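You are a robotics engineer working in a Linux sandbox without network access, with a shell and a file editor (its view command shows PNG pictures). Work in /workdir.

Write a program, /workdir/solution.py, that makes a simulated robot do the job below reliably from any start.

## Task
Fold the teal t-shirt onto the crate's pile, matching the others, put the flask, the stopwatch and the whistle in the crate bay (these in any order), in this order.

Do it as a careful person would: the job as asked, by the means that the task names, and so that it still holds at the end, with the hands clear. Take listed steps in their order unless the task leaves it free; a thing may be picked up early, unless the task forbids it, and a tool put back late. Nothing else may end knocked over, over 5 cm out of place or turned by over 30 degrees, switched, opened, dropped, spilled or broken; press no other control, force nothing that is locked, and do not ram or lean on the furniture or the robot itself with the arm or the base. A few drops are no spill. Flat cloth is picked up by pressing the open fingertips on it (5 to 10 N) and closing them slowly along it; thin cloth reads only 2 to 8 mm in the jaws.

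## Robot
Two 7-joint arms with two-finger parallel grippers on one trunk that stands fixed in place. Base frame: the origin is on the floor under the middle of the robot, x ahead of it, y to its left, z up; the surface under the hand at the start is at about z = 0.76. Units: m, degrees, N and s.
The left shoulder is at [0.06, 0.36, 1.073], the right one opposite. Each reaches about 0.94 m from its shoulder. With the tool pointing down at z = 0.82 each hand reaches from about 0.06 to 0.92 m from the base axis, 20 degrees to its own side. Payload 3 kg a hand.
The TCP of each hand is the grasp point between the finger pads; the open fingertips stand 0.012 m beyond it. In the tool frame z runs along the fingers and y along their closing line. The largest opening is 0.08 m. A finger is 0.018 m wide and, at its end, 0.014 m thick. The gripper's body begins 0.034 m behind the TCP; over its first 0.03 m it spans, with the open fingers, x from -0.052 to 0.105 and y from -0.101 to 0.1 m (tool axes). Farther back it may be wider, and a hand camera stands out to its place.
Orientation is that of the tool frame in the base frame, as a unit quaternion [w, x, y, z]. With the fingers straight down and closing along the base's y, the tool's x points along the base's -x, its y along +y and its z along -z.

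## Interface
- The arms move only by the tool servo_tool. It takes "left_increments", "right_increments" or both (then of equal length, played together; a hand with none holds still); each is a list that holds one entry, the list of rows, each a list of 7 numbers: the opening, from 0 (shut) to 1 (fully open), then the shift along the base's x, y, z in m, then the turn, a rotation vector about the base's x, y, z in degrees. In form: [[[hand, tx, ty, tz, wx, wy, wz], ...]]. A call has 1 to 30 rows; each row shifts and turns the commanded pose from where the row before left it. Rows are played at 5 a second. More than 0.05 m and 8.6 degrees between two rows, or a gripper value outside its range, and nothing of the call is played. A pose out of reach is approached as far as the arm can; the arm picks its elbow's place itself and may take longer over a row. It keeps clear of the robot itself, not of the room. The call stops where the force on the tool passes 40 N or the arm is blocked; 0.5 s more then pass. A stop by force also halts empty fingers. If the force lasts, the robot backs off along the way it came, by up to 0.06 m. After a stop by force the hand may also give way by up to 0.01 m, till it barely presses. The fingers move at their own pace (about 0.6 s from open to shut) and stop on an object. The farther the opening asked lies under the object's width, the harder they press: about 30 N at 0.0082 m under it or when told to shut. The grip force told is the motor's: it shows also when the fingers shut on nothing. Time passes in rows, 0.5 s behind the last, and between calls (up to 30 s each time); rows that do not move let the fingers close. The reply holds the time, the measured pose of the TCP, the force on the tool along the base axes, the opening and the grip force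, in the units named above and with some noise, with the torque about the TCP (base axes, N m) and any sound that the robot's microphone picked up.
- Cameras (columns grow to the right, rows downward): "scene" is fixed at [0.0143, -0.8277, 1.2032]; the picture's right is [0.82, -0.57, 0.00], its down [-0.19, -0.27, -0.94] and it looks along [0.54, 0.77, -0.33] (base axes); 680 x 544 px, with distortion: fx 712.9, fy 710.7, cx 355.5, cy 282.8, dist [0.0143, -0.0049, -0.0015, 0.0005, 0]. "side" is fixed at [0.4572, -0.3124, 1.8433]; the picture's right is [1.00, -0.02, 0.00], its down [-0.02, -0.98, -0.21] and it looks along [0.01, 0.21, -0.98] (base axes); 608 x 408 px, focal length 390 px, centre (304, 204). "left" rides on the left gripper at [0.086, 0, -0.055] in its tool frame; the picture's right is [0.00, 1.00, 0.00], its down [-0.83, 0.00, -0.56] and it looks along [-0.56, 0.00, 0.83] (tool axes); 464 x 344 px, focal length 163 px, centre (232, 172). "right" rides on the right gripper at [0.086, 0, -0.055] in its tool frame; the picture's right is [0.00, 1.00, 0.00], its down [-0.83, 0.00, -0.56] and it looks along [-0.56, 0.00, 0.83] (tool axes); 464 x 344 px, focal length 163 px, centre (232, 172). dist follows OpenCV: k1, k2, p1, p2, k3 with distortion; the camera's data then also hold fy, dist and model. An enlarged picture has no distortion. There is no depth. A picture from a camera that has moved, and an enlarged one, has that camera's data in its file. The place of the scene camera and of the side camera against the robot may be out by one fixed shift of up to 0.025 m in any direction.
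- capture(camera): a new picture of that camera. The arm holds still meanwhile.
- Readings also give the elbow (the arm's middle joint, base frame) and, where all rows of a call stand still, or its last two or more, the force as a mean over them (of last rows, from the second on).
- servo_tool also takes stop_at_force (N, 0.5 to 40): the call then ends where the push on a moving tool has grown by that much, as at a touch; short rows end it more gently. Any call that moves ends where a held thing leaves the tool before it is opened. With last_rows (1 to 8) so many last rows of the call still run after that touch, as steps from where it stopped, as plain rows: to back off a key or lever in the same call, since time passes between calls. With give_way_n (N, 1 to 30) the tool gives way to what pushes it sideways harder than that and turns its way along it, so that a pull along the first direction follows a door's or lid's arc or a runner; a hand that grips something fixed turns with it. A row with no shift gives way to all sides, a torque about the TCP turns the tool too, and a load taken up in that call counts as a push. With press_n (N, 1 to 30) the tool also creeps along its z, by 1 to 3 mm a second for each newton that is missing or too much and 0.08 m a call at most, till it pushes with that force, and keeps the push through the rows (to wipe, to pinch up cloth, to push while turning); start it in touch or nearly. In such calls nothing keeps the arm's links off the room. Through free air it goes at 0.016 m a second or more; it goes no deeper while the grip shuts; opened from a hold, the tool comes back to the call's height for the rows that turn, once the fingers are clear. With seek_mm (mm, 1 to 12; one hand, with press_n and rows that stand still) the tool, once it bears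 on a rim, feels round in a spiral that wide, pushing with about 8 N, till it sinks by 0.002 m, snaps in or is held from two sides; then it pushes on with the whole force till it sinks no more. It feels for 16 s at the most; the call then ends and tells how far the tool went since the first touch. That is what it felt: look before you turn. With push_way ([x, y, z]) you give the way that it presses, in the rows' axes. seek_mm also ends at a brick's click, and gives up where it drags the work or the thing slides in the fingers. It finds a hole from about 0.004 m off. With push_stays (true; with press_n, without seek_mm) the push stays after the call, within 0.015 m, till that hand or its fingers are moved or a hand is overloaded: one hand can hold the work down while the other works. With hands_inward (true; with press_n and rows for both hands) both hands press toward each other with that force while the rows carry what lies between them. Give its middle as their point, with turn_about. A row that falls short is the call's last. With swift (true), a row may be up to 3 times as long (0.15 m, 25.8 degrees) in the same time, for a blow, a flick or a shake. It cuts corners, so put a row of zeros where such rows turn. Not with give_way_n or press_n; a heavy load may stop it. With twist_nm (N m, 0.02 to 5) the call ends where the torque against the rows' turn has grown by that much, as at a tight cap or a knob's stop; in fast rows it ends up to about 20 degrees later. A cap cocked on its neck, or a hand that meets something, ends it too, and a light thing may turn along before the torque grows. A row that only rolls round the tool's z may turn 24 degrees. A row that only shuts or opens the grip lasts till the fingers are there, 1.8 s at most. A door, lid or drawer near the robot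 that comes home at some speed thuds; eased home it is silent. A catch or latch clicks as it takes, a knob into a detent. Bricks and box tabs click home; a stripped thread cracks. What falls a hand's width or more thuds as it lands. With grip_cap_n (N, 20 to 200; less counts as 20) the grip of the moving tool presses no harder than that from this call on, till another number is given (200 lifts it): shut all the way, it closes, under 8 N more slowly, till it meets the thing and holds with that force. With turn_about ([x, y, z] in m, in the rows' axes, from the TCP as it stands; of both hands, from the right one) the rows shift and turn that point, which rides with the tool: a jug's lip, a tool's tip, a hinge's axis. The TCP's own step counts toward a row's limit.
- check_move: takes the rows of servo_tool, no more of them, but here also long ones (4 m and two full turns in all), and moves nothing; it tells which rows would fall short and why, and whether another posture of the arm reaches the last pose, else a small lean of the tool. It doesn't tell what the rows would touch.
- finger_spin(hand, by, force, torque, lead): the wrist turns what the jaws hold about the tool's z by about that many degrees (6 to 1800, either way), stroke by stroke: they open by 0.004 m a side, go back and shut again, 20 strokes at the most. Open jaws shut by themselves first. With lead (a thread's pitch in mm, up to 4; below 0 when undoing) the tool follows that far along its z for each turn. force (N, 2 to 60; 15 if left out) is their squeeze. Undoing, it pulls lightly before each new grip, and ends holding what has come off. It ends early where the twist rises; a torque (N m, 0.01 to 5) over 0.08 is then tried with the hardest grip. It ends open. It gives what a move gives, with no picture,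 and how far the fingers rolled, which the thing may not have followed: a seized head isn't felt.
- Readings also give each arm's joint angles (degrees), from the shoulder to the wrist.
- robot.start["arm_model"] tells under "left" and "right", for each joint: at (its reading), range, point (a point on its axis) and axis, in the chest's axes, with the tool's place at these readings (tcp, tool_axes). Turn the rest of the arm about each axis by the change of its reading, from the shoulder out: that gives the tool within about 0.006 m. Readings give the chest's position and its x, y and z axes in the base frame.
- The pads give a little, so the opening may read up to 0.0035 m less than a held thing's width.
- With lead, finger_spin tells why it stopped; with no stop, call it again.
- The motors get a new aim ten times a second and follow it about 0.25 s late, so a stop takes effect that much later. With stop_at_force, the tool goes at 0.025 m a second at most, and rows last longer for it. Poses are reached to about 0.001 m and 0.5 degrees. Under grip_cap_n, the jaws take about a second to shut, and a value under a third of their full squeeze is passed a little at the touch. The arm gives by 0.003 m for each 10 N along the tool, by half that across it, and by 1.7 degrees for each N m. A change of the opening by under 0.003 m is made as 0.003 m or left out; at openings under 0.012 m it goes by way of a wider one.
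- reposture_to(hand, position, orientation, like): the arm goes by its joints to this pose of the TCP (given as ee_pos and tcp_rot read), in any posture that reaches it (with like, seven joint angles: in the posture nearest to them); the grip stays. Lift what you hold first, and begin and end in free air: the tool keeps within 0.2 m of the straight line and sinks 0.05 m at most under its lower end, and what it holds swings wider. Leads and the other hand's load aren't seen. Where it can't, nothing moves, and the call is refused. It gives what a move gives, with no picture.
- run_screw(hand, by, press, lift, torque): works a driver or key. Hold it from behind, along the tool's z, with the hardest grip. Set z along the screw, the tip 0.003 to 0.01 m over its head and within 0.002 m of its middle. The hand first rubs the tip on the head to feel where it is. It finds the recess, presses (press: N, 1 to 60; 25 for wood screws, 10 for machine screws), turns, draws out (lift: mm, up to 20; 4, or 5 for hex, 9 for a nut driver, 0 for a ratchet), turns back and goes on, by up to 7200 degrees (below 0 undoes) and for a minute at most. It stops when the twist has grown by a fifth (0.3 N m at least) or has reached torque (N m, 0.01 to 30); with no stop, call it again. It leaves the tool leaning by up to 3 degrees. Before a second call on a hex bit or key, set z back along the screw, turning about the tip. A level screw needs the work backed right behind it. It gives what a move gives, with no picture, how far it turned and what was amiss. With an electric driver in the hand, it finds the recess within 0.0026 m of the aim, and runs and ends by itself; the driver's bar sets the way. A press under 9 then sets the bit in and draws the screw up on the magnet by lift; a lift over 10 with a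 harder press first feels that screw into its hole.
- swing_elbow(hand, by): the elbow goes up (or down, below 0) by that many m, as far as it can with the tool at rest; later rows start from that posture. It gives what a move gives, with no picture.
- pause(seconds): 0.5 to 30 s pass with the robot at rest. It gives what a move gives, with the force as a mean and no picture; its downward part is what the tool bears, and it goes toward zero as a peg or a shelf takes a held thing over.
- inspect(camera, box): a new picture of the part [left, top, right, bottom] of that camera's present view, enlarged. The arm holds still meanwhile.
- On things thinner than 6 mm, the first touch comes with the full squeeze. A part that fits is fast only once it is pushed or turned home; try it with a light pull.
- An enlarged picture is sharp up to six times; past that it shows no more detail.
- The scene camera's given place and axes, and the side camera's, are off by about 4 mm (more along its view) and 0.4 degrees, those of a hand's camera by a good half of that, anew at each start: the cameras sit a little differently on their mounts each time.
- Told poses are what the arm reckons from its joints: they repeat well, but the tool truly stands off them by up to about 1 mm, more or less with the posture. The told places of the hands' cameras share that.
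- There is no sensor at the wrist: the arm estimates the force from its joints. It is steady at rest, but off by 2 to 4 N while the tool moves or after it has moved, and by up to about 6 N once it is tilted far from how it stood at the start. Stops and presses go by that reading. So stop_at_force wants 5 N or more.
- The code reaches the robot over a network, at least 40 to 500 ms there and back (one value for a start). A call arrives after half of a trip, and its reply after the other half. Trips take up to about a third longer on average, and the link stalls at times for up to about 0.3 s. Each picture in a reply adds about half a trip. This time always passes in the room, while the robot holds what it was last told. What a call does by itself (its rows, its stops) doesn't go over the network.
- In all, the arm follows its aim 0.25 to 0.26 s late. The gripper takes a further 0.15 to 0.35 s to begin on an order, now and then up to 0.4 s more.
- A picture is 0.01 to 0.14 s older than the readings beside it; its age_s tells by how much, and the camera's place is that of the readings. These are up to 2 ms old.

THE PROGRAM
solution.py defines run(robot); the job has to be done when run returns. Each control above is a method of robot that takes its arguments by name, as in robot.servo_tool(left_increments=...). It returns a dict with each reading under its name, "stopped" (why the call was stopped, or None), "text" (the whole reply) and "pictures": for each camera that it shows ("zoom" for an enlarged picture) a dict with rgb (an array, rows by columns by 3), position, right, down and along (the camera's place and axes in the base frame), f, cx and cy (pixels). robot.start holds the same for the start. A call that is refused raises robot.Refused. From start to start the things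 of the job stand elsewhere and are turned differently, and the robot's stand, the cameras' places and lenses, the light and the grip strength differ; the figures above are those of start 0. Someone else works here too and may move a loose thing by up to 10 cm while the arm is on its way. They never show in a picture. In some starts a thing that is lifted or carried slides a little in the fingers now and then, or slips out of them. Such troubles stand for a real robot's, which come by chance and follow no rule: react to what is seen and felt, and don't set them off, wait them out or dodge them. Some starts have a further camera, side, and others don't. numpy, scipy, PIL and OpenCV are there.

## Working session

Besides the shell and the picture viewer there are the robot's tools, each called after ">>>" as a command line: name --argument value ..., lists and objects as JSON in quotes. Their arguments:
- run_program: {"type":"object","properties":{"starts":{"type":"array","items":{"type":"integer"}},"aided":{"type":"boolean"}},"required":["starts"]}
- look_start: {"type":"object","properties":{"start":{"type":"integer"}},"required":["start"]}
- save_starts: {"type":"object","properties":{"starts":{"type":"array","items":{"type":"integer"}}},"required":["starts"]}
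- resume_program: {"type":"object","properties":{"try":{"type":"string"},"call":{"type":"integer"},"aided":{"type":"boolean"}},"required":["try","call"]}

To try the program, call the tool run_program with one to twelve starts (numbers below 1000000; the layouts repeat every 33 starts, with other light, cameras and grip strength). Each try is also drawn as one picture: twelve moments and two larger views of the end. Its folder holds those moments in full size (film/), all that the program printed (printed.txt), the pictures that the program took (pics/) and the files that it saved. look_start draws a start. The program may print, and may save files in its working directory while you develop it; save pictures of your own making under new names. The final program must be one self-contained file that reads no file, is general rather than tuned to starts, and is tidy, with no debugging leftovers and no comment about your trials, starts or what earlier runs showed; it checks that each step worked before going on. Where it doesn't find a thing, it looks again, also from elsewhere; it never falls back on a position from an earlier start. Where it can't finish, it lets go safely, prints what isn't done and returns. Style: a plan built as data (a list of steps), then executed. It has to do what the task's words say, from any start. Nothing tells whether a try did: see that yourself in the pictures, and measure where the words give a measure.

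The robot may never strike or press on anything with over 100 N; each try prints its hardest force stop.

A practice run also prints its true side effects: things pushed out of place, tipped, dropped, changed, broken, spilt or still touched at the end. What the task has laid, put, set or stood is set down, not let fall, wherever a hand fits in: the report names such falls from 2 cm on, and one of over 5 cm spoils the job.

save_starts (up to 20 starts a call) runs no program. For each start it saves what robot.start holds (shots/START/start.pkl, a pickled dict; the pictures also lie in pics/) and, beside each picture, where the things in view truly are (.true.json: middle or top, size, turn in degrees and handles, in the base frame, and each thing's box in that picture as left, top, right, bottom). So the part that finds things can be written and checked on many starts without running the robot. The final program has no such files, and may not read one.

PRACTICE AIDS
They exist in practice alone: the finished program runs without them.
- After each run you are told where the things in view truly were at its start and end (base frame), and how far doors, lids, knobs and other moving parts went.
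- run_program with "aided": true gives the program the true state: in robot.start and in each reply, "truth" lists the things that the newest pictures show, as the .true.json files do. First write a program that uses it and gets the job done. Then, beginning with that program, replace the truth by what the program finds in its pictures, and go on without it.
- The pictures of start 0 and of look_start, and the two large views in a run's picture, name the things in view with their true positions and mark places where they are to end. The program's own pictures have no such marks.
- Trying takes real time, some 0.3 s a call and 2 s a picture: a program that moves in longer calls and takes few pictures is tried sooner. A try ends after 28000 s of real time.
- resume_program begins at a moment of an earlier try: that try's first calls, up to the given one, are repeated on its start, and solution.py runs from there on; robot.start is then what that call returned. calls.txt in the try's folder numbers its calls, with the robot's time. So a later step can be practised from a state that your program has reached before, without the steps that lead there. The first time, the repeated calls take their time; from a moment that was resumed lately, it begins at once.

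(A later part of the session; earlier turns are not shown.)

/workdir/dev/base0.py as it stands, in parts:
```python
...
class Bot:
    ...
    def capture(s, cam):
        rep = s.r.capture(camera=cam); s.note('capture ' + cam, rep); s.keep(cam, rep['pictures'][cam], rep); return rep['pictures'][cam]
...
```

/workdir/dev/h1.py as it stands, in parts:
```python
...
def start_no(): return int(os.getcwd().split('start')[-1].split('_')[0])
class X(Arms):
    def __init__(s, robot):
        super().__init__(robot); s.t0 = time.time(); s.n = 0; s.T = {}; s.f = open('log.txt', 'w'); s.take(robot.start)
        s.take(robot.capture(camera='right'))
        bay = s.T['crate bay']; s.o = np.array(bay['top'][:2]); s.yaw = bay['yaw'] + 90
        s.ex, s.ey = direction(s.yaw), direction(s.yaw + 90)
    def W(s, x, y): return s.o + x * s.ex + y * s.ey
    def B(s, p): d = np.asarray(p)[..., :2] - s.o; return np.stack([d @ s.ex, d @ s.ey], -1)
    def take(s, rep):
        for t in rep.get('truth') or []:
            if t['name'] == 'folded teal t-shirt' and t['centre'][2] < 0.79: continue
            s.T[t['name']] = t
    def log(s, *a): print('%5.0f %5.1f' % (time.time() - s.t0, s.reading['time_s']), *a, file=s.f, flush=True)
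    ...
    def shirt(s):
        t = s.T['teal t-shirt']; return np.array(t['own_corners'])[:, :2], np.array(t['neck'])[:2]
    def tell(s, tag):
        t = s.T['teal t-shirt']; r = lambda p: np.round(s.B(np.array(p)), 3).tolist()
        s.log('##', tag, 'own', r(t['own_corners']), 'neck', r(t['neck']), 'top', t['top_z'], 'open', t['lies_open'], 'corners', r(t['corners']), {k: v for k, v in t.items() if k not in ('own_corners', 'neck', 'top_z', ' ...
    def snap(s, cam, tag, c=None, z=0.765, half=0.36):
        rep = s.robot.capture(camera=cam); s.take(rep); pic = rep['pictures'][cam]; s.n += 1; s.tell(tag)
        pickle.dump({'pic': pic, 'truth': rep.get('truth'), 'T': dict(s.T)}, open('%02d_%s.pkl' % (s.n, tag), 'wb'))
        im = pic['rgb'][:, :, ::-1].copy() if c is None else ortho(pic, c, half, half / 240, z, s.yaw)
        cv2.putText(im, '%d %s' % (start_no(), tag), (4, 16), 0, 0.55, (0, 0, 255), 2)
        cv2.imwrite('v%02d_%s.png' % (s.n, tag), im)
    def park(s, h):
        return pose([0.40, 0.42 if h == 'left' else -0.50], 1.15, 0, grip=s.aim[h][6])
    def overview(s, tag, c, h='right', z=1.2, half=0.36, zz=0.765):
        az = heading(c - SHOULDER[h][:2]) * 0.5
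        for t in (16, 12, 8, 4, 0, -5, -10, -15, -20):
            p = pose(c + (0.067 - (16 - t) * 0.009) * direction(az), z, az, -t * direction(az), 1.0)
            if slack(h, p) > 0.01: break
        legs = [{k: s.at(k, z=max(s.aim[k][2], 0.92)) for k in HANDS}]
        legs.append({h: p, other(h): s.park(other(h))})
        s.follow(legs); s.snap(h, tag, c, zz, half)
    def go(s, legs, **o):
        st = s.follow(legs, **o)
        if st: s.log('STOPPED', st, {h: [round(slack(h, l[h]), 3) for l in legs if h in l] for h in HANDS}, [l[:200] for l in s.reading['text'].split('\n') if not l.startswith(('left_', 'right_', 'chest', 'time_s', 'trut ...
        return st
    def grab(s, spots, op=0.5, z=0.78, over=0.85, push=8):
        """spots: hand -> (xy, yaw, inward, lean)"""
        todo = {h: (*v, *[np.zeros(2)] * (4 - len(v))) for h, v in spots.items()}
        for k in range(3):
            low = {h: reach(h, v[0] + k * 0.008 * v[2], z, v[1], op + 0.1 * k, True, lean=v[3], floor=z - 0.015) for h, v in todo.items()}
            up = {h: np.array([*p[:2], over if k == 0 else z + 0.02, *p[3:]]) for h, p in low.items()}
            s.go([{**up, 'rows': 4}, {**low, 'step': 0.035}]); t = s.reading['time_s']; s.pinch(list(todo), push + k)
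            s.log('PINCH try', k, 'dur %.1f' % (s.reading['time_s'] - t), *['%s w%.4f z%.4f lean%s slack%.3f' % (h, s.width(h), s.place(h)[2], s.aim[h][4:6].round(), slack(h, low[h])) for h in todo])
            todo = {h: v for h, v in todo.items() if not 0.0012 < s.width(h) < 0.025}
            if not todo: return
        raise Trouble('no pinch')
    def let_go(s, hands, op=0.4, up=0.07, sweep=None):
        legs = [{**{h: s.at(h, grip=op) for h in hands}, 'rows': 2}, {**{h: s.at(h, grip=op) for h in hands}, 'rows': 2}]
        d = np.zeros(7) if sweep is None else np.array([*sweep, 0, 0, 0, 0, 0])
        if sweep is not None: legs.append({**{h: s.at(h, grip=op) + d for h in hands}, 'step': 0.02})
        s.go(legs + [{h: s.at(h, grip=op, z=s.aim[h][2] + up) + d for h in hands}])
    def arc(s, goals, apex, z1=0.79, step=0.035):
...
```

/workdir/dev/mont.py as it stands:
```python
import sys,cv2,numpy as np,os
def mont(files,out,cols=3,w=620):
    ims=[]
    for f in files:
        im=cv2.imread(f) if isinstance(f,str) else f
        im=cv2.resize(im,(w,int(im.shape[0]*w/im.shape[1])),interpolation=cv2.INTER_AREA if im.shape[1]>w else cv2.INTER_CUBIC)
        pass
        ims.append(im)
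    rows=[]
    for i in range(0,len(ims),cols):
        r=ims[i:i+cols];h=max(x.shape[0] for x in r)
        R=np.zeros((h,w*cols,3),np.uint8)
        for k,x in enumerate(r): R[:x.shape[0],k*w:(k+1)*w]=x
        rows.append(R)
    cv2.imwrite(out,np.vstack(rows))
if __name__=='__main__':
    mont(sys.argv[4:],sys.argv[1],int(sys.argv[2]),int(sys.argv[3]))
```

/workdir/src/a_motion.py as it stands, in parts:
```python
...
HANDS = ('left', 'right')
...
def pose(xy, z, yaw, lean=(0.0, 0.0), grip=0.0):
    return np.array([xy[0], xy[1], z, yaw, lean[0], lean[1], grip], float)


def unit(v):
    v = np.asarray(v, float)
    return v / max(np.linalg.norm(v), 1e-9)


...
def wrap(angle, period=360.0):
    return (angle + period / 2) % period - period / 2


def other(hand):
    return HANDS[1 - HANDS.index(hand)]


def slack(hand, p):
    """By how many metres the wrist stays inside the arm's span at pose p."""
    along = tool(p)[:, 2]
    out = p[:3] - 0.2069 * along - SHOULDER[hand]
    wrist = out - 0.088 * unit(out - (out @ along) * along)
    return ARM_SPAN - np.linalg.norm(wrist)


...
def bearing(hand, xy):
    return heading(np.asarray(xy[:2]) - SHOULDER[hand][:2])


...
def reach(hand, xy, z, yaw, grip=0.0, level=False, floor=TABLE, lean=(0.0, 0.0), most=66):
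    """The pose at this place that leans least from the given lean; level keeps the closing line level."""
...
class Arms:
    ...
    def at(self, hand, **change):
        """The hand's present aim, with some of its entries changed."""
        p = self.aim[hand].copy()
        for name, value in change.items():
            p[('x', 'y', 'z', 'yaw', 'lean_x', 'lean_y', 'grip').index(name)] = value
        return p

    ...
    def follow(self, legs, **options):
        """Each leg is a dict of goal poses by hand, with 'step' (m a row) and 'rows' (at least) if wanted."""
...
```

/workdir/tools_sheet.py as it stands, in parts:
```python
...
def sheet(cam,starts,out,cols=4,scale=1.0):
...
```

```bash
cd /workdir; cat >> dev/h1.py <<'E'
def teal_points(pic, c, half=0.36, z=0.765):
    rgb = cv2.GaussianBlur(pic['rgb'].astype('f4'), (0, 0), 0.7); r, g, b = rgb[..., 0], rgb[..., 1], rgb[..., 2]
    m = (((g + b) / 2 - r > 0.16 * (g + b) / 2 + 3) & (b < 1.3 * g + 4) & (b > 0.7 * g)).astype('f4')
    a = np.arange(-half, half, 0.002); A, Bb = np.meshgrid(a, a, indexing='ij')
    d = np.stack([c[0] + A, c[1] + Bb, np.full_like(A, z)], -1) - pic['position']; w = np.maximum(d @ pic['along'], 1e-3)
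    M = cv2.remap(m, (pic['cx'] - .5 + pic['f'] * (d @ pic['right']) / w).astype('f4'), (pic['cy'] - .5 + pic['f'] * (d @ pic['down']) / w).astype('f4'), cv2.INTER_LINEAR) > 0.5
    L, n = ndimage.label(ndimage.binary_opening(M, iterations=2)); k = 1 + np.argmax(np.bincount(L[(np.hypot(A, Bb) < 0.15) & (L > 0)], minlength=2)[1:])
    M = ndimage.binary_fill_holes(L == k)
    return np.stack([c[0] + A[M], c[1] + Bb[M]], -1)
E
python3 - <<'E'
s=open('/workdir/dev/h1.py').read()
s=s.replace("s.n += 1; s.tell(tag)","s.n += 1; s.tell(tag); s.pic = pic")
s=s.replace("s.follow(legs); s.snap(h, tag, c, zz, half)","s.go(legs[:1]) if min(s.aim[k][2] for k in HANDS) < 0.84 else None\n        s.go(legs[1:]); s.snap(h, tag, c, zz, half)")
open('/workdir/dev/h1.py','w').write(s)
E
cat > dev/e3.py <<'E'
def pair(x, half, lean=0):
    def two(bx, z, hf=half, **k):
        bx = max(bx, 0.325 - x.o[0])
        return {'left': reach('left', x.W(bx, x.cy + hf), z, -90, lean=-lean * x.ey), 'right': reach('right', x.W(bx, x.cy - hf), z, 90, lean=lean * x.ey), **k}
    return two
def radial_yaw(h, p, near):
    return near + np.clip(wrap(bearing(h, p) - near, 180), -60, 60)
def c1(x):
    oc, neck = x.shirt(); a = oc[2] + [0.01, -0.01]
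    x.go([{'right': pose(a, 0.92, 90, grip=0.6), 'left': pose(x.W(-0.1, -0.3), 1.02, -90, grip=0.6)}])
    x.grab({'right': (a, 90)}, 0.6, 0.783)
    x.go([{'right': x.at('right', y=a[1] - 0.08, z=0.86)}])
    x.take(x.robot.capture(camera='left')); oc, neck = x.shirt(); d = oc[3] + [-0.015, 0.005]
    yaw = next((y for y in (-90, -80, -70, -60, -50, -200) if slack('left', reach('left', d, 0.775, y, level=True)) >= 0), -200)
    if yaw == -200: yaw = bearing('left', d) - 180
    x.grab({'left': (d, yaw)}, 0.6, 0.783)
    two = pair(x, 0.225)
    x.go([two(-0.1, 1.05, 0.17), two(-0.17, 1.13), two(-0.17, 1.04), two(-0.13, 0.94), two(0.0, 0.85), two(0.14, 0.82)])
    x.let_go(HANDS, 0.7); x.overview('c1', x.W(0.0, x.cy))
def hem_hang(x):
    oc, neck = x.shirt()
    l, r = (oc[0], oc[1]) if x.B(oc[0])[1] > x.B(oc[1])[1] else (oc[1], oc[0])
    u = unit(l - r); v = np.array([u[1], -u[0]])
    x.go([{'right': pose(r, 0.98, 90, grip=0.5), 'left': pose(l, 0.98, -90, grip=0.5)}])
    x.grab({'left': (l - 0.016 * u + 0.008 * v, -90, v), 'right': (r + 0.016 * u + 0.008 * v, 90, v)})
    two = pair(x, np.linalg.norm(l - r) / 2 - 0.016)
    x.go([two(-0.05, 1.0), two(-0.13, 1.27)])
    return two
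def see(x, tag, c=None):
    c = x.W(0.05, x.cy) if c is None else c
    x.overview(tag, c); x.Q = x.B(teal_points(x.pic, c)); return x.Q
def edge_at(Q, bx, sgn, band=0.012): return sgn * np.percentile(sgn * Q[abs(Q[:, 0] - bx) < band, 1], 99.5)
def away(x, h):
    if np.linalg.norm(x.aim[h][:2] - x.park(h)[:2]) > 0.05:
        x.go([{h: x.at(h, z=max(1.0, x.aim[h][2]))}, {h: x.park(h)}])
def one_fold(x, a, b, yaw, k=0.4, z1=0.787, op=0.5, h='right', z=0.78, step=0.035):
    away(x, other(h)); d = unit(b - a)
    if yaw == 0 and min(slack(h, reach(h, p, 0.775, 0, level=True)) for p in (a, b)) < 0: yaw = 180
    x.grab({h: (a, yaw, d)}, op, z); x.arc({h: b}, k * np.linalg.norm(b - a), z1, step); x.let_go([h])
def mirror_fold(x, bx, sgn, mid, half=0.106):
    e = edge_at(x.Q, bx, sgn) - sgn * 0.008
    x.log('fold at', round(bx, 3), 'edge', round(e - mid, 3))
    if abs(e - mid) > half + 0.01: one_fold(x, x.W(bx, e), x.W(bx, 2 * (mid + sgn * half) - e - sgn * 0.004), 0)
def half_two(x, top, mid, hem):
    two = lambda bx, z, **k: {'left': reach('left', x.W(bx, mid + 0.088), z, -90, lean=-12 * x.ey), 'right': reach('right', x.W(bx, mid - 0.088), z, 90, lean=12 * x.ey), **k}
    sh = top + 0.028
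    x.go([{'right': pose(x.W(sh, mid - 0.16), 0.98, 90, grip=0.5), 'left': pose(x.W(sh, mid + 0.16), 0.98, -90, grip=0.5)}])
    x.grab({'left': (x.W(sh, mid + 0.088), -90, x.ex, -12 * x.ey), 'right': (x.W(sh, mid - 0.088), 90, x.ex, 12 * x.ey)}, z=0.783)
    far = max(b for b in np.arange(-0.1, 0.4, 0.005) if slack('left', two(b, 0.80)['left']) >= 0)
    end = top + 0.48 - 0.035; back = max(0, end - far); end -= back; x.log('back', back, 'end', end)
    fold = top + 0.24 - back
    x.go([two(sh - back + 0.02, 0.87, step=0.035), two(fold - 0.08, 0.94, step=0.035), two(fold, 0.96, step=0.035), two(end - 0.06, 0.87, step=0.035), two(end, 0.80, step=0.03)])
    x.let_go(HANDS); return fold
def carry1(x, swing):
    pile = np.array(x.T['folded teal t-shirt']['centre'][:2]); h = 'left'; away(x, 'right'); Q = x.Q
    mid = (np.percentile(Q[:, 1], 2) + np.percentile(Q[:, 1], 98)) / 2; a = x.W(Q[abs(Q[:, 1] - mid) < 0.02, 0].min() + 0.008, mid)
    x.grab({h: (a, -90, x.ex)}, 0.6, z=0.785, push=10); ln = x.aim[h][4:6].copy()
    P = lambda xy, z, **k: {h: reach(h, xy, z, -90, lean=ln, floor=0.83), **k}; e = x.ex
    far = max(b for b in np.arange(-0.1, 0.126, 0.005) if slack(h, P(pile + b * e, 1.03)[h]) >= 0); x.log('far', far)
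    x.go([P(a + 0.02 * e, 0.86, step=0.03), P(a + 0.06 * e, 1.0, step=0.03), P(a + 0.06 * e, 1.09), P(pile + (far - (0.15 if swing else 0)) * e, 1.08, step=0.035)])
    x.snap('scene', 'hang')
    if swing: x.go([P(pile + (far - 0.01) * e, 1.06), P(pile + far * e, 1.01), P(pile + (far - 0.03) * e, 0.96), P(pile - 0.06 * e, 0.885, step=0.025), P(pile - 0.112 * e, 0.845, step=0.02)])
    else: x.go([P(pile + far * e, 1.03, step=0.02), P(pile + 0.04 * e, 0.955, step=0.025), P(pile - 0.06 * e, 0.875, step=0.025), P(pile - 0.112 * e, 0.845, step=0.02)])
    x.let_go([h]); x.overview('pile', pile, 'left', half=0.24, zz=0.82)
def carry2(x):
    pile = np.array(x.T['folded teal t-shirt']['centre'][:2]); h = 'left'; away(x, 'right'); Q = x.Q
    bx = (np.percentile(Q[:, 0], 2) + np.percentile(Q[:, 0], 98)) / 2; a = x.W(bx, edge_at(Q, bx, 1) - 0.008); e = x.ey
    ln = reach(h, pile - 0.11 * e, 1.03, -180, level=True)[4:6]; x.log('lean', ln)
    x.go([{h: pose(a, 1.0, -180, ln, 0.6)}]); x.grab({h: (a, -180, -e, ln)}, 0.6, z=0.785, push=10)
    P = lambda xy, z, **k: {h: reach(h, xy, z, -180, lean=ln, level=True), **k}
    x.go([P(a - 0.02 * e, 0.86, step=0.03), P(a - 0.04 * e, 1.0, step=0.03), P(a, 1.07), P(pile - 0.115 * e, 1.06, step=0.035)])
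    x.snap('scene', 'hang')
    x.go([P(pile - 0.115 * e, 1.01, step=0.02), P(pile - 0.03 * e, 0.94, step=0.025), P(pile + 0.06 * e, 0.87, step=0.025), P(pile + 0.098 * e, 0.845, step=0.02)])
    x.let_go([h]); x.overview('pile', pile, 'left', half=0.24, zz=0.82)
def run(robot):
    x = X(robot); s = start_no(); x.cy = -0.45
    try:
        c1(x); two = hem_hang(x)
        most = max(b for b in np.arange(0, 0.305, 0.005) if slack('left', two(b, 0.805)['left']) >= 0); x.log('most', most)
        if s in (1, 16):
            far = 0.875 - x.o[0]; t = 0.47 - (far + 0.19); x.log('turn-up', t)
            x.go([two(-0.21, 1.24), two(-0.19, 1.19), two(far - 0.15, 0.79 + t + 0.14), two(far + 0.01, 0.78 + t), two(far - t + 0.015, 0.79, step=0.03)])
        elif most < 0.28: x.go([two(-0.23, 1.25), two(-0.2, 0.95), two(-0.1, 0.85), two(most, 0.805)])
        else: x.go([two(-0.17, 1.25), two(-0.16, 1.2), two(0.1, 0.97), two(most, 0.795)])
        x.let_go(HANDS); Q = see(x, 'c2')
        hem = np.percentile(Q[:, 0], 99.5); mid = (edge_at(Q, hem - 0.06, 1) + edge_at(Q, hem - 0.06, -1)) / 2
        top = hem - 0.478 + (t if s in (1, 16) else 0); x.log('hem', hem, 'mid', mid, 'top', top, 'seen top', Q[:, 0].min())
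        if s == 21:
            for sgn in (1, -1): mirror_fold(x, hem - 0.05, sgn, mid)
            see(x, 'low'); one_fold(x, x.W(-0.155, mid), x.W(-0.155 + 0.2, mid), 90, k=0.2, z1=0.80); Q = see(x, 'hitch'); top = Q[:, 0].min()
        for sgn in (1, -1): mirror_fold(x, max(top + 0.165, -0.16), sgn, mid)
        see(x, 'sleeves')
        if s != 21:
            for sgn in (1, -1): mirror_fold(x, hem - {8: 0.03, 9: 0.1, 30: 0.06}.get(s, 0.035), sgn, mid)
            see(x, 'sides')
        if s in (9, 30):
            n = max(top + 0.022, -0.168); b = hem - 0.015 - (n - top - 0.022)
            one_fold(x, x.W(n, mid), x.W(b, mid), 90, z1=0.797, step=0.048 if s == 9 else 0.035)
            fold = top + 0.24
        else: fold = half_two(x, max(top, -0.195), mid, hem)
        see(x, 'halved', x.W(fold + 0.12, mid))
        if s in (16, 21, 9): carry2(x)
        else: carry1(x, s == 1)
    except Exception:
        import traceback; x.log(traceback.format_exc()); print('error')
E
cat src/a_motion.py dev/h1.py dev/e3.py > solution.py; python3 - <<'E'
exec(open('/workdir/solution.py').read())
import pickle
d=pickle.load(open('/workdir/runs/006_start18/01_c2.pkl','rb')); o=np.array(d['T']['crate bay']['top'][:2])
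Q=teal_points(d['pic'],o+[0.08,-0.43])-o; print(Q.min(0),Q.max(0),len(Q)*4e-6)
for bx in np.arange(-0.13,0.34,0.03): print(round(bx,2), round(edge_at(Q,bx,1,0.003),3), round(edge_at(Q,bx,-1,0.003),3), end=' | ')
E
```

```text
[-0.142 -0.7  ] [ 0.33  -0.174] 0.174204
-0.13 -0.345 -0.547 | -0.1 -0.269 -0.608 | -0.07 -0.226 -0.652 | -0.04 -0.176 -0.698 | -0.01 -0.195 -0.682 | 0.02 -0.212 -0.662 | 0.05 -0.266 -0.611 | 0.08 -0.266 -0.611 | 0.11 -0.267 -0.611 | 0.14 -0.268 -0.611 | 0.17 -0.266 -0.609 | 0.2 -0.266 -0.609 | 0.23 -0.266 -0.611 | 0.26 -0.267 -0.611 | 0.29 -0.267 -0.611 | 0.32 -0.275 -0.608 | 
```

```bash
cd /workdir; sed -i 's/max(top + 0.165, -0.16)/max(top + 0.145, -0.16)/' dev/e3.py; cat src/a_motion.py dev/h1.py dev/e3.py > solution.py
```

```text
(no output)
```

>>> run_program --starts '[1,21,30,8,9,16]' --aided true

```text
start 1: the program ran to its end; ended at 154 s after 53 calls; force stops 0; side effects: none; picture: runs/007_start1/film.png
truly, at the start (base frame, m): teal t-shirt middle [0.706, -0.35, 0.79], its own corners (two of the hem, then the upper outer ends) [[0.628, -0.329, 0.762], [0.694, -0.379, 0.765], [0.693, -0.435, 0.761], [0.651, -0.26, 0.761]], the middle of its top edge [0.805, -0.375, 0.769], 18% lying open; flask middle [0.623, 0.324, 0.836], turned -101.0 degrees; crate bay top [0.736, 0.26, 0.768], turned -90.0 degrees; stopwatch middle [0.62, 0.234, 0.778], turned -93.0 degrees; whistle middle [0.611, 0.145, 0.778], turned -81.0 degrees; gear board middle [0.618, 0.231, 0.764], turned -93.0 degrees; table box right latch middle [0.79, 0.671, 0.879], turned to 148.0 degrees (shut 0.0, open 150.0); squad crate middle [0.88, 0.26, 0.787], turned -90.0 degrees
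truly, at the end (base frame, m): teal t-shirt middle [0.931, 0.265, 0.832], its own corners (two of the hem, then the upper outer ends) [[0.954, 0.334, 0.84], [0.915, 0.181, 0.819], [0.99, 0.204, 0.81], [0.942, 0.296, 0.81]], the middle of its top edge [0.969, 0.27, 0.813], 24% lying open; flask middle [0.623, 0.324, 0.836], turned -101.0 degrees; crate bay top [0.736, 0.26, 0.768], turned -90.0 degrees; stopwatch middle [0.62, 0.234, 0.778], turned -93.0 degrees; whistle middle [0.611, 0.145, 0.778], turned -81.0 degrees; folded teal t-shirt middle [0.932, 0.264, 0.799], turned -89.0 degrees; squad crate middle [0.88, 0.26, 0.787], turned -90.0 degrees
truly, parts that move: table box right latch turns from 0 (shut) to 150 (open) degrees: 148 at the start, 148 to 148 on the way, 148 at the end; kitchen scale tare button slides from 0 (shut) to 2 (open) mm: -0 at the start, -0 to -0 on the way, -0 at the end; dial turns from 0 (shut) to 355 (open) degrees: 0 at the start, 0 to 0 on the way, 0 at the end; table box carry handle turns from 0 (shut) to 92 (open) degrees: -0 at the start, -0 to -0 on the way, -0 at the end

start 21: the program ran to its end; ended at 155 s after 55 calls; force stops 0; side effects: none; picture: runs/007_start21/film.png
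truly, at the start (base frame, m): teal t-shirt middle [0.703, -0.329, 0.79], its own corners (two of the hem, then the upper outer ends) [[0.622, -0.328, 0.762], [0.698, -0.36, 0.764], [0.711, -0.415, 0.761], [0.627, -0.256, 0.761]], the middle of its top edge [0.805, -0.329, 0.769], 18% lying open; flask middle [0.616, 0.32, 0.836], turned -99.0 degrees; crate bay top [0.736, 0.26, 0.768], turned -90.0 degrees; stopwatch middle [0.615, 0.23, 0.778], turned -91.0 degrees; whistle middle [0.61, 0.141, 0.778], turned -79.0 degrees; gear board middle [0.614, 0.227, 0.764], turned -91.0 degrees; squad crate middle [0.88, 0.26, 0.787], turned -90.0 degrees
truly, at the end (base frame, m): teal t-shirt middle [0.912, 0.146, 0.798], its own corners (two of the hem, then the upper outer ends) [[0.958, 0.082, 0.788], [0.905, 0.032, 0.769], [0.878, -0.081, 0.769], [0.953, 0.379, 0.832]], the middle of its top edge [1.022, 0.129, 0.802], 42% lying open; flask middle [0.616, 0.32, 0.836], turned -99.0 degrees; crate bay top [0.736, 0.26, 0.768], turned -90.0 degrees; stopwatch middle [0.615, 0.23, 0.778], turned -91.0 degrees; whistle middle [0.61, 0.141, 0.778], turned -79.0 degrees; folded teal t-shirt middle [0.932, 0.264, 0.799], turned -89.0 degrees; squad crate middle [0.88, 0.26, 0.787], turned -90.0 degrees
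truly, parts that move: kitchen scale tare button slides from 0 (shut) to 2 (open) mm: -0 at the start, -0 to -0 on the way, -0 at the end; dial turns from 0 (shut) to 355 (open) degrees: 0 at the start, 0 to 0 on the way, 0 at the end; table box carry handle turns from 0 (shut) to 92 (open) degrees: -0 at the start, -0 to -0 on the way, -0 at the end; table box right latch turns from 0 (shut) to 150 (open) degrees: 148 at the start, 148 to 148 on the way, 148 at the end

start 30: the program ran to its end; ended at 178 s after 55 calls; force stops 0; side effects: none; picture: runs/007_start30/film.png
truly, at the start (base frame, m): teal t-shirt middle [0.576, -0.397, 0.79], its own corners (two of the hem, then the upper outer ends) [[0.502, -0.366, 0.762], [0.561, -0.424, 0.765], [0.553, -0.48, 0.761], [0.533, -0.301, 0.761]], the middle of its top edge [0.671, -0.434, 0.769], 18% lying open; flask middle [0.507, 0.335, 0.836], turned -96.0 degrees; crate bay top [0.636, 0.26, 0.768], turned -90.0 degrees; stopwatch middle [0.512, 0.245, 0.778], turned -88.0 degrees; whistle middle [0.511, 0.155, 0.778], turned -76.0 degrees; table box right latch middle [0.677, 0.635, 0.879], turned to 148.0 degrees (shut 0.0, open 150.0); gear board middle [0.511, 0.242, 0.764], turned -88.0 degrees; squad crate middle [0.78, 0.26, 0.787], turned -90.0 degrees; folded teal t-shirt middle [0.832, 0.264, 0.799], turned -89.0 degrees; folded teal t-shirt middle [0.83, 0.261, 0.778], turned -91.0 degrees
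truly, at the end (base frame, m): teal t-shirt middle [0.854, 0.255, 0.838], its own corners (two of the hem, then the upper outer ends) [[0.863, 0.176, 0.816], [0.844, 0.192, 0.814], [0.909, 0.214, 0.818], [0.899, 0.328, 0.81]], the middle of its top edge [0.909, 0.239, 0.855], 21% lying open; flask middle [0.507, 0.335, 0.836], turned -96.0 degrees; crate bay top [0.636, 0.26, 0.768], turned -90.0 degrees; stopwatch middle [0.512, 0.245, 0.778], turned -88.0 degrees; whistle middle [0.511, 0.155, 0.778], turned -76.0 degrees; folded teal t-shirt middle [0.832, 0.264, 0.799], turned -89.0 degrees; folded teal t-shirt middle [0.83, 0.261, 0.778], turned -91.0 degrees; squad crate middle [0.78, 0.26, 0.787], turned -90.0 degrees
truly, parts that move: table box right latch turns from 0 (shut) to 150 (open) degrees: 148 at the start, 148 to 148 on the way, 148 at the end; kitchen scale tare button slides from 0 (shut) to 2 (open) mm: -0 at the start, -0 to -0 on the way, -0 at the end; dial turns from 0 (shut) to 355 (open) degrees: 0 at the start, 0 to 0 on the way, 0 at the end; table box carry handle turns from 0 (shut) to 92 (open) degrees: -0 at the start, -0 to -0 on the way, -0 at the end

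start 8: the program ran to its end; ended at 164 s after 56 calls; force stops 0; side effects: none; picture: runs/007_start8/film.png
truly, at the start (base frame, m): teal t-shirt middle [0.498, -0.35, 0.79], its own corners (two of the hem, then the upper outer ends) [[0.42, -0.329, 0.762], [0.487, -0.378, 0.765], [0.486, -0.435, 0.761], [0.443, -0.26, 0.761]], the middle of its top edge [0.597, -0.375, 0.769], 18% lying open; flask middle [0.417, 0.323, 0.836], turned -101.0 degrees; crate bay top [0.536, 0.26, 0.768], turned -90.0 degrees; stopwatch middle [0.414, 0.233, 0.778], turned -93.0 degrees; whistle middle [0.406, 0.143, 0.778], turned -81.0 degrees; squad crate middle [0.68, 0.26, 0.787], turned -90.0 degrees; folded teal t-shirt middle [0.732, 0.264, 0.799], turned -89.0 degrees; gear board middle [0.413, 0.23, 0.764], turned -93.0 degrees; folded teal t-shirt middle [0.73, 0.261, 0.778], turned -91.0 degrees; table box right latch middle [0.583, 0.658, 0.879], turned to 148.0 degrees (shut 0.0, open 150.0)
truly, at the end (base frame, m): teal t-shirt middle [0.745, 0.274, 0.835], its own corners (two of the hem, then the upper outer ends) [[0.803, 0.235, 0.811], [0.786, 0.231, 0.817], [0.824, 0.225, 0.81], [0.803, 0.269, 0.81]], the middle of its top edge [0.835, 0.264, 0.843], 21% lying open; flask middle [0.417, 0.323, 0.836], turned -101.0 degrees; crate bay top [0.536, 0.26, 0.768], turned -90.0 degrees; stopwatch middle [0.414, 0.233, 0.778], turned -93.0 degrees; whistle middle [0.406, 0.143, 0.778], turned -81.0 degrees; folded teal t-shirt middle [0.732, 0.264, 0.799], turned -89.0 degrees; folded teal t-shirt middle [0.73, 0.261, 0.778], turned -91.0 degrees; squad crate middle [0.68, 0.26, 0.787], turned -90.0 degrees
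truly, parts that move: table box right latch turns from 0 (shut) to 150 (open) degrees: 148 at the start, 148 to 148 on the way, 148 at the end; kitchen scale tare button slides from 0 (shut) to 2 (open) mm: -0 at the start, -0 to -0 on the way, -0 at the end; dial turns from 0 (shut) to 355 (open) degrees: 0 at the start, 0 to 0 on the way, 0 at the end; table box carry handle turns from 0 (shut) to 92 (open) degrees: -0 at the start, -0 to -0 on the way, -0 at the end

start 9: the program ran to its end; ended at 84 s after 28 calls; force stops 0; side effects: js tee is still touched; picture: runs/007_start9/film.png
truly, at the start (base frame, m): teal t-shirt middle [0.432, -0.471, 0.79], its own corners (two of the hem, then the upper outer ends) [[0.354, -0.451, 0.762], [0.421, -0.5, 0.765], [0.421, -0.557, 0.761], [0.377, -0.382, 0.761]], the middle of its top edge [0.532, -0.496, 0.769], 18% lying open; flask middle [0.374, 0.285, 0.836], turned -101.0 degrees; crate bay top [0.487, 0.212, 0.768], turned -91.0 degrees; stopwatch middle [0.371, 0.195, 0.778], turned -93.0 degrees; whistle middle [0.362, 0.106, 0.778], turned -81.0 degrees; folded teal t-shirt middle [0.683, 0.214, 0.799], turned -90.0 degrees; folded teal t-shirt middle [0.68, 0.211, 0.778], turned -91.0 degrees; squad crate middle [0.631, 0.21, 0.787], turned -91.0 degrees; gear board middle [0.369, 0.192, 0.764], turned -93.0 degrees; table box right latch middle [0.486, 0.596, 0.879], turned to 148.0 degrees (shut 0.0, open 150.0)
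truly, at the end (base frame, m): teal t-shirt middle [0.523, -0.207, 0.766], its own corners (two of the hem, then the upper outer ends) [[0.347, -0.01, 0.773], [0.296, -0.318, 0.774], [0.573, -0.467, 0.766], [0.621, 0.005, 0.777]], the middle of its top edge [0.483, -0.221, 0.761], 65% lying open; flask middle [0.374, 0.285, 0.836], turned -101.0 degrees; crate bay top [0.487, 0.212, 0.768], turned -91.0 degrees; stopwatch middle [0.371, 0.195, 0.778], turned -93.0 degrees; whistle middle [0.362, 0.106, 0.778], turned -81.0 degrees; gear board middle [0.369, 0.192, 0.764], turned -93.0 degrees; table box right latch middle [0.486, 0.596, 0.879], turned to 148.0 degrees (shut 0.0, open 150.0); squad crate middle [0.631, 0.21, 0.787], turned -91.0 degrees
truly, parts that move: table box right latch turns from 0 (shut) to 150 (open) degrees: 148 at the start, 148 to 148 on the way, 148 at the end; kitchen scale tare button slides from 0 (shut) to 2 (open) mm: -0 at the start, -0 to -0 on the way, -0 at the end; dial turns from 0 (shut) to 355 (open) degrees: 0 at the start, 0 to 0 on the way, 0 at the end; table box carry handle turns from 0 (shut) to 92 (open) degrees: -0 at the start, -0 to -0 on the way, -0 at the end
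error

start 16: the program ran to its end; ended at 168 s after 53 calls; force stops 0; side effects: none; picture: runs/007_start16/film.png
truly, at the start (base frame, m): teal t-shirt middle [0.626, -0.313, 0.79], its own corners (two of the hem, then the upper outer ends) [[0.546, -0.303, 0.762], [0.619, -0.343, 0.765], [0.626, -0.399, 0.761], [0.559, -0.232, 0.761]], the middle of its top edge [0.728, -0.323, 0.769], 18% lying open; flask middle [0.563, 0.322, 0.836], turned -100.0 degrees; crate bay top [0.686, 0.26, 0.768], turned -90.0 degrees; stopwatch middle [0.561, 0.232, 0.778], turned -92.0 degrees; whistle middle [0.554, 0.142, 0.778], turned -80.0 degrees; gear board middle [0.559, 0.229, 0.764], turned -92.0 degrees; table box right latch middle [0.651, 0.676, 0.879], turned to 148.0 degrees (shut 0.0, open 150.0); squad crate middle [0.83, 0.26, 0.787], turned -90.0 degrees; folded teal t-shirt middle [0.882, 0.264, 0.799], turned -89.0 degrees; folded teal t-shirt middle [0.88, 0.261, 0.778], turned -91.0 degrees
truly, at the end (base frame, m): teal t-shirt middle [0.843, 0.136, 0.8], its own corners (two of the hem, then the upper outer ends) [[0.83, 0.326, 0.831], [0.832, 0.087, 0.772], [0.826, 0.034, 0.761], [0.932, 0.146, 0.793]], the middle of its top edge [0.865, -0.008, 0.774], 31% lying open; flask middle [0.563, 0.322, 0.836], turned -100.0 degrees; crate bay top [0.686, 0.26, 0.768], turned -90.0 degrees; stopwatch middle [0.561, 0.232, 0.778], turned -92.0 degrees; whistle middle [0.554, 0.142, 0.778], turned -80.0 degrees; folded teal t-shirt middle [0.882, 0.264, 0.799], turned -89.0 degrees; squad crate middle [0.83, 0.26, 0.787], turned -90.0 degrees; folded teal t-shirt middle [0.88, 0.261, 0.778], turned -91.0 degrees
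truly, parts that move: table box right latch turns from 0 (shut) to 150 (open) degrees: 148 at the start, 148 to 148 on the way, 148 at the end; kitchen scale tare button slides from 0 (shut) to 2 (open) mm: -0 at the start, -0 to -0 on the way, -0 at the end; dial turns from 0 (shut) to 355 (open) degrees: 0 at the start, 0 to 0 on the way, 0 at the end; table box carry handle turns from 0 (shut) to 92 (open) degrees: -0 at the start, -0 to -0 on the way, -0 at the end
```

```bash
cd /workdir; cat > dev/sheet.py <<'E'
import sys,glob,cv2,numpy as np
# python3 dev/sheet.py RUN width skip-words starts...
run,w,skip=sys.argv[1],int(sys.argv[2]),sys.argv[3].split(',')
rows=[]
for s in sys.argv[4:]:
    fs=[f for f in sorted(glob.glob(f'/workdir/runs/{run}_start{s}/v*.png')) if not any(k and k in f.split('/')[-1] for k in skip)]
    rows.append([cv2.resize(cv2.imread(f),(w,w),interpolation=cv2.INTER_AREA) for f in fs])
n=max(map(len,rows)); out=np.zeros((w*len(rows),w*n,3),np.uint8)
for i,r in enumerate(rows):
    for j,im in enumerate(r): out[i*w:(i+1)*w,j*w:(j+1)*w]=im
cv2.imwrite('/workdir/tmp/a.png',out)
E
python3 dev/sheet.py 007 260 hang 1 21 30 8 9 16; for s in 1 21 30 8 9 16; do echo == $s $(tail -1 runs/007_start$s/log.txt | cut -c1-14); grep -vE "^ +[0-9]+ +[0-9.]+     |##" runs/007_start$s/log.txt | sed 's/np.float64//g; s/PINCH try//; s/ slack0.[0-9]*//g; s/lean\[0. 0.\]//g' | cut -c7-200; done
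```

```text
== 1 1039 153.7 ##
  9.2  0 dur 4.2 right w0.0045 z0.7757 
 18.8  0 dur 3.4 left w0.0080 z0.7738 lean[ 15. -16.]
 48.7  0 dur 8.0 left w0.0085 z0.7749  right w0.0030 z0.7745 
 52.2 most 0.11
 52.2 turn-up 0.14099999999999996
 70.5 hem 0.11400000000000043 mid -0.4279999999999997 top -0.2229999999999996 seen top -0.20999999999999985
 70.5 fold at -0.078 edge 0.176
 77.9  0 dur 4.5 right w0.0035 z0.7762 
 82.9 fold at -0.078 edge -0.164
 88.8  0 dur 4.0 right w0.0045 z0.7753 
 95.5 fold at 0.079 edge 0.1
 95.5 fold at 0.079 edge -0.126
102.4  0 dur 4.2 right w0.0037 z0.7766 
116.5  0 dur 3.0 left w0.0035 z0.7776 lean[ -0. -12.] right w0.0032 z0.7801 lean[ 0. 12.]
116.5 back 0.1599999999999998 end 0.09000000000000016
138.3  0 dur 3.0 left w0.0067 z0.7798 lean[ 0. -4.]
138.3 far 0.05500000000000013
== 21 898 154.7 ##
  9.0  0 dur 3.6 right w0.0046 z0.7738 
 16.8  0 dur 3.8 left w0.0042 z0.7770 lean[  0. -20.]
 40.8  0 dur 6.5 left w0.0035 z0.7748  right w0.0028 z0.7742 
 44.0 most 0.12
 55.5 hem 0.15200000000000047 mid -0.45699999999999974 top -0.3259999999999995 seen top -0.21199999999999986
 55.5 fold at 0.102 edge 0.163
 63.1  0 dur 3.6 right w0.0032 z0.7763 lean[18.  0.]
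 67.3 fold at 0.102 edge -0.163
 73.1  0 dur 3.5 right w0.0021 z0.7743 
 88.9  0 dur 4.0 right w0.0021 z0.7747 
 97.4 fold at -0.021 edge 0.111
 97.4 fold at -0.021 edge -0.101
110.4  0 dur 4.7 left w0.0035 z0.7768 lean[ -0. -12.] right w0.0038 z0.7768 lean[ 0. 12.]
110.4 back 0.204 end 0.07500000000000015
126.0 lean [3.60000000e+01 4.40872848e-15]
138.2  0 dur 4.4 left w0.0046 z0.7791 lean[36.  0.]
== 30 1153 176.7 ##
 10.6  0 dur 4.7 right w0.0042 z0.7763 
 19.6  0 dur 4.2 left w0.0042 z0.7759 lean[ 0. -8.]
 45.3  0 dur 5.5 left w0.0029 z0.7744  right w0.0029 z0.7742 
 48.8 most 0.22
 61.0 hem 0.25200000000000056 mid -0.45599999999999974 top -0.22599999999999942 seen top -0.21599999999999986
 61.0 fold at -0.081 edge 0.206
 69.3  0 dur 4.5 right w0.0035 z0.7761 
 74.7 fold at -0.081 edge -0.198
 81.6  0 dur 4.6 right w0.0035 z0.7754 
 94.1 fold at 0.192 edge 0.146
102.2  0 dur 3.6 right w0.0032 z0.7758 lean[12.  0.]
107.3 fold at 0.192 edge -0.15
113.9  0 dur 4.3 right w0.0042 z0.7750 
131.8  0 dur 6.0 right w0.0026 z0.7772 
159.1  0 dur 8.3 left w0.0090 z0.7773 lean[  0. -10.]
159.1 far 0.1250000000000002
== 8 1083 163.8 ##
  9.2  0 dur 3.4 right w0.0043 z0.7739 
 21.9  0 dur 8.3 left w0.0078 z0.7761 
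 50.5  0 dur 9.0 left w0.0029 z0.7744  right w0.0070 z0.7743 
 54.3 most 0.3
 66.4 hem 0.33400000000000063 mid -0.45599999999999974 top -0.14399999999999935 seen top -0.1439999999999998
 66.4 fold at 0.001 edge 0.192
 78.3  0 dur 8.1 right w0.0058 z0.7756 
 82.7 fold at 0.001 edge -0.178
 87.8  0 dur 3.0 right w0.0032 z0.7757 
 95.0 fold at 0.304 edge 0.142
101.3  0 dur 3.0 right w0.0029 z0.7766 lean[16.  0.]
104.9 fold at 0.304 edge -0.14
110.2  0 dur 3.2 right w0.0023 z0.7731 
126.6  0 dur 4.4 left w0.0026 z0.7772 lean[ -0. -12.] right w0.0029 z0.7773 lean[ 0. 12.]
126.6 back 0.026000000000000245 end 0.27500000000000036
148.7  0 dur 3.7 left w0.0035 z0.7762 lean[ 0. -2.]
148.7 far 0.1250000000000002
== 9
 10.7  0 dur 4.0 right w0.0048 z0.7757 
 21.0  0 dur 4.4 left w0.0042 z0.7762 lean[ 0. -6.]
 38.7 STOPPED short of the goal {'left': [(0.292), (0.283)], 'right': [(0.527), (0.508)]} ["right hand out of reach, approached as far as the arm can: row 3 (row 3: the arm would meet the robot'
 42.0  0 dur 3.3 left w0.0000 z0.8644 lean[-0. -0.] right w0.0000 z0.8940 lean[-0. -0.]
 42.9 STOPPED stopped in row 1 (right hand): the arm was blocked; the commanded pose is now the measured one {'left': [(0.282), (0.279)], 'right': [(0.508), (0.501)]} ['stops so far: 1', 'stoppe
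 45.6  1 dur 2.7 left w0.0080 z0.8444 lean[-0. -0.] right w0.0110 z0.8766 lean[-4.  5.]
 48.5 most 0.3
 60.9 hem 0.15493033503476947 mid -0.4389047528449396 top -0.3230696649652305 seen top -0.16347873938322371
 60.9 fold at -0.16 edge 0.167
 68.4  0 dur 3.3 right w0.0000 z0.7740 
 78.4  1 dur 8.2 right w0.0008 z0.7740 
 83.8  2 dur 3.7 right w0.0000 z0.7737 
 83.8 Traceback (most recent call last):
 "solution.py", line 354, in run
r sgn in (1, -1): mirror_fold(x, max(top + 0.145, -0.16), sgn, mid)
                  ~~~~~~~~~~~^^^^^^^^^^^^^^^^^^^^^^^^^^^^^^^^^^^^^^
 "solution.py", line 306, in mirror_fold
 abs(e - mid) > half + 0.01: one_fold(x, x.W(bx, e), x.W(bx, 2 * (mid + sgn * half) - e - sgn * 0.004), 0)
                             ~~~~~~~~^^^^^^^^^^^^^^^^^^^^^^^^^^^^^^^^^^^^^^^^^^^^^^^^^^^^^^^^^^^^^^^^^^^^^
 "solution.py", line 302, in one_fold
grab({h: (a, yaw, d)}, op, z); x.arc({h: b}, k * np.linalg.norm(b - a), z1, step); x.let_go([h])
~~~~^^^^^^^^^^^^^^^^^^^^^^^^^
 "solution.py", line 231, in grab
ise Trouble('no pinch')
ath>.Trouble: no pinch

== 16 1061 167.6 ##
 12.9  0 dur 8.0 right w0.0049 z0.7738 
 25.6  0 dur 9.0 left w0.0042 z0.7763 
 52.6  0 dur 8.8 left w0.0034 z0.7742  right w0.0076 z0.7747 
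 55.8 most 0.17
 55.8 turn-up 0.09100000000000003
 67.9 hem 0.1740000000000005 mid -0.45399999999999974 top -0.21299999999999947 seen top -0.21199999999999986
 67.9 fold at -0.068 edge 0.192
 79.8  0 dur 8.2 right w0.0068 z0.7762 
 84.2 fold at -0.068 edge -0.222
 90.1  0 dur 4.0 right w0.0030 z0.7747 
 97.0 fold at 0.139 edge 0.13
103.3  0 dur 3.2 right w0.0034 z0.7780 lean[10.  0.]
106.7 fold at 0.139 edge -0.104
122.9  0 dur 8.8 left w0.0087 z0.7759 lean[ -0. -12.] right w0.0080 z0.7776 lean[ 0. 12.]
122.9 back 0.12499999999999978 end 0.1250000000000002
138.5 lean [2.0000000e+01 2.4492936e-15]
151.2  0 dur 5.4 left w0.0046 z0.7809 lean[20.  0.]
```

View /workdir/tmp/a.png

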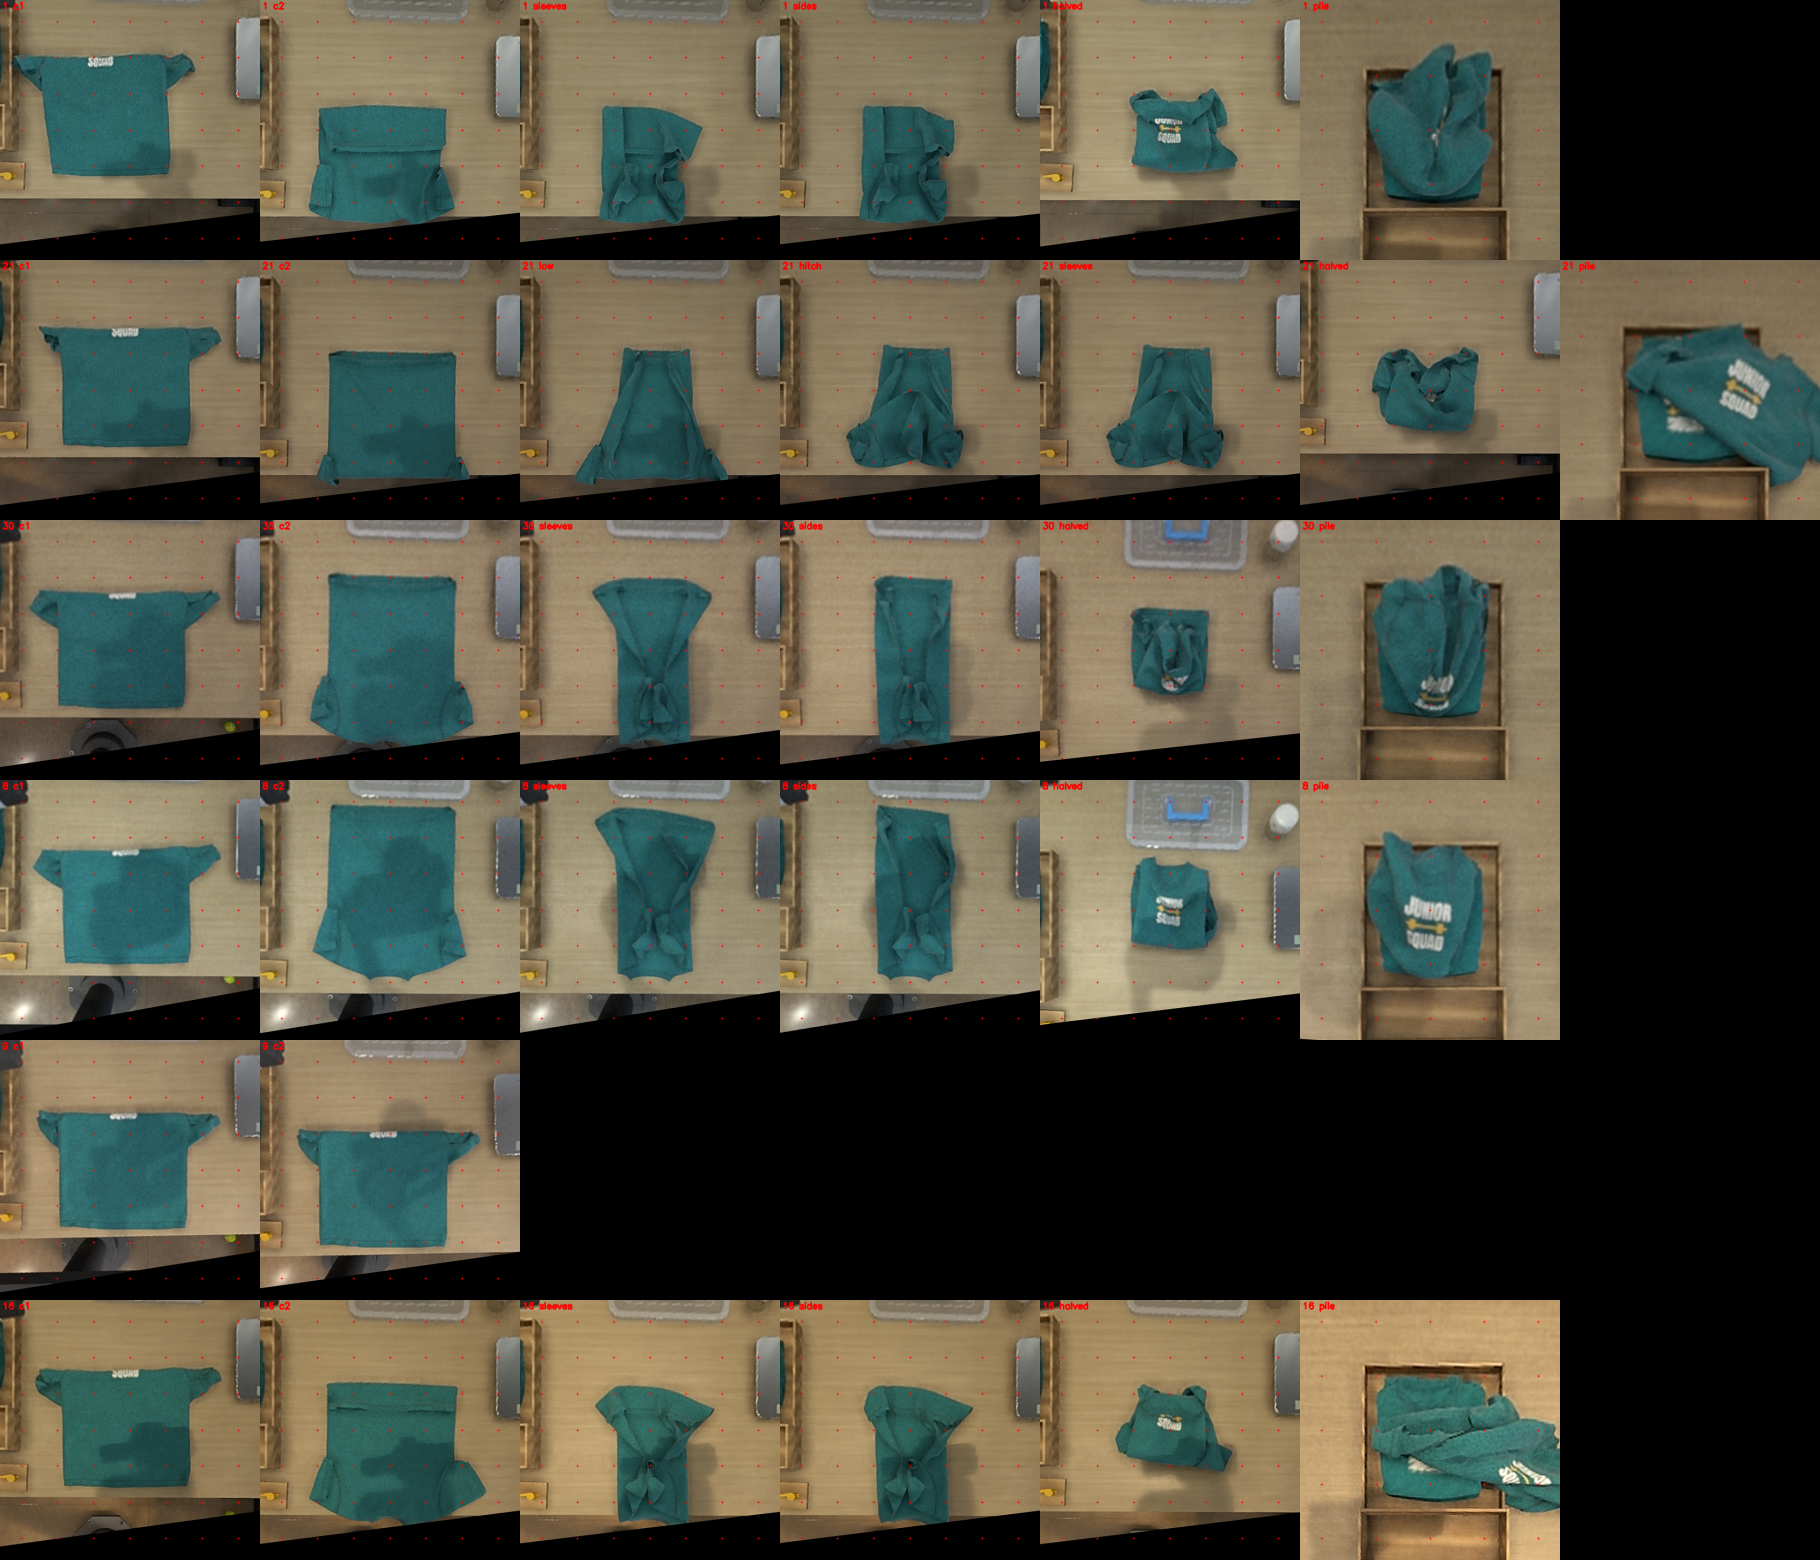

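```bash
cd /workdir; grep -A1 STOPPED runs/007_start9/log.txt | head -1 | cut -c100-500; python3 dev/mont.py tmp/a.png 3 520 runs/007_start8/v0[567]* runs/007_start30/v06* runs/007_start1/v0[56]*
```

```text
.float64(0.527), np.float64(0.508)]} ["right hand out of reach, approached as far as the arm can: row 3 (row 3: the arm would meet the robot's body; short by 0.03 m and 0.0 degrees)"]
```

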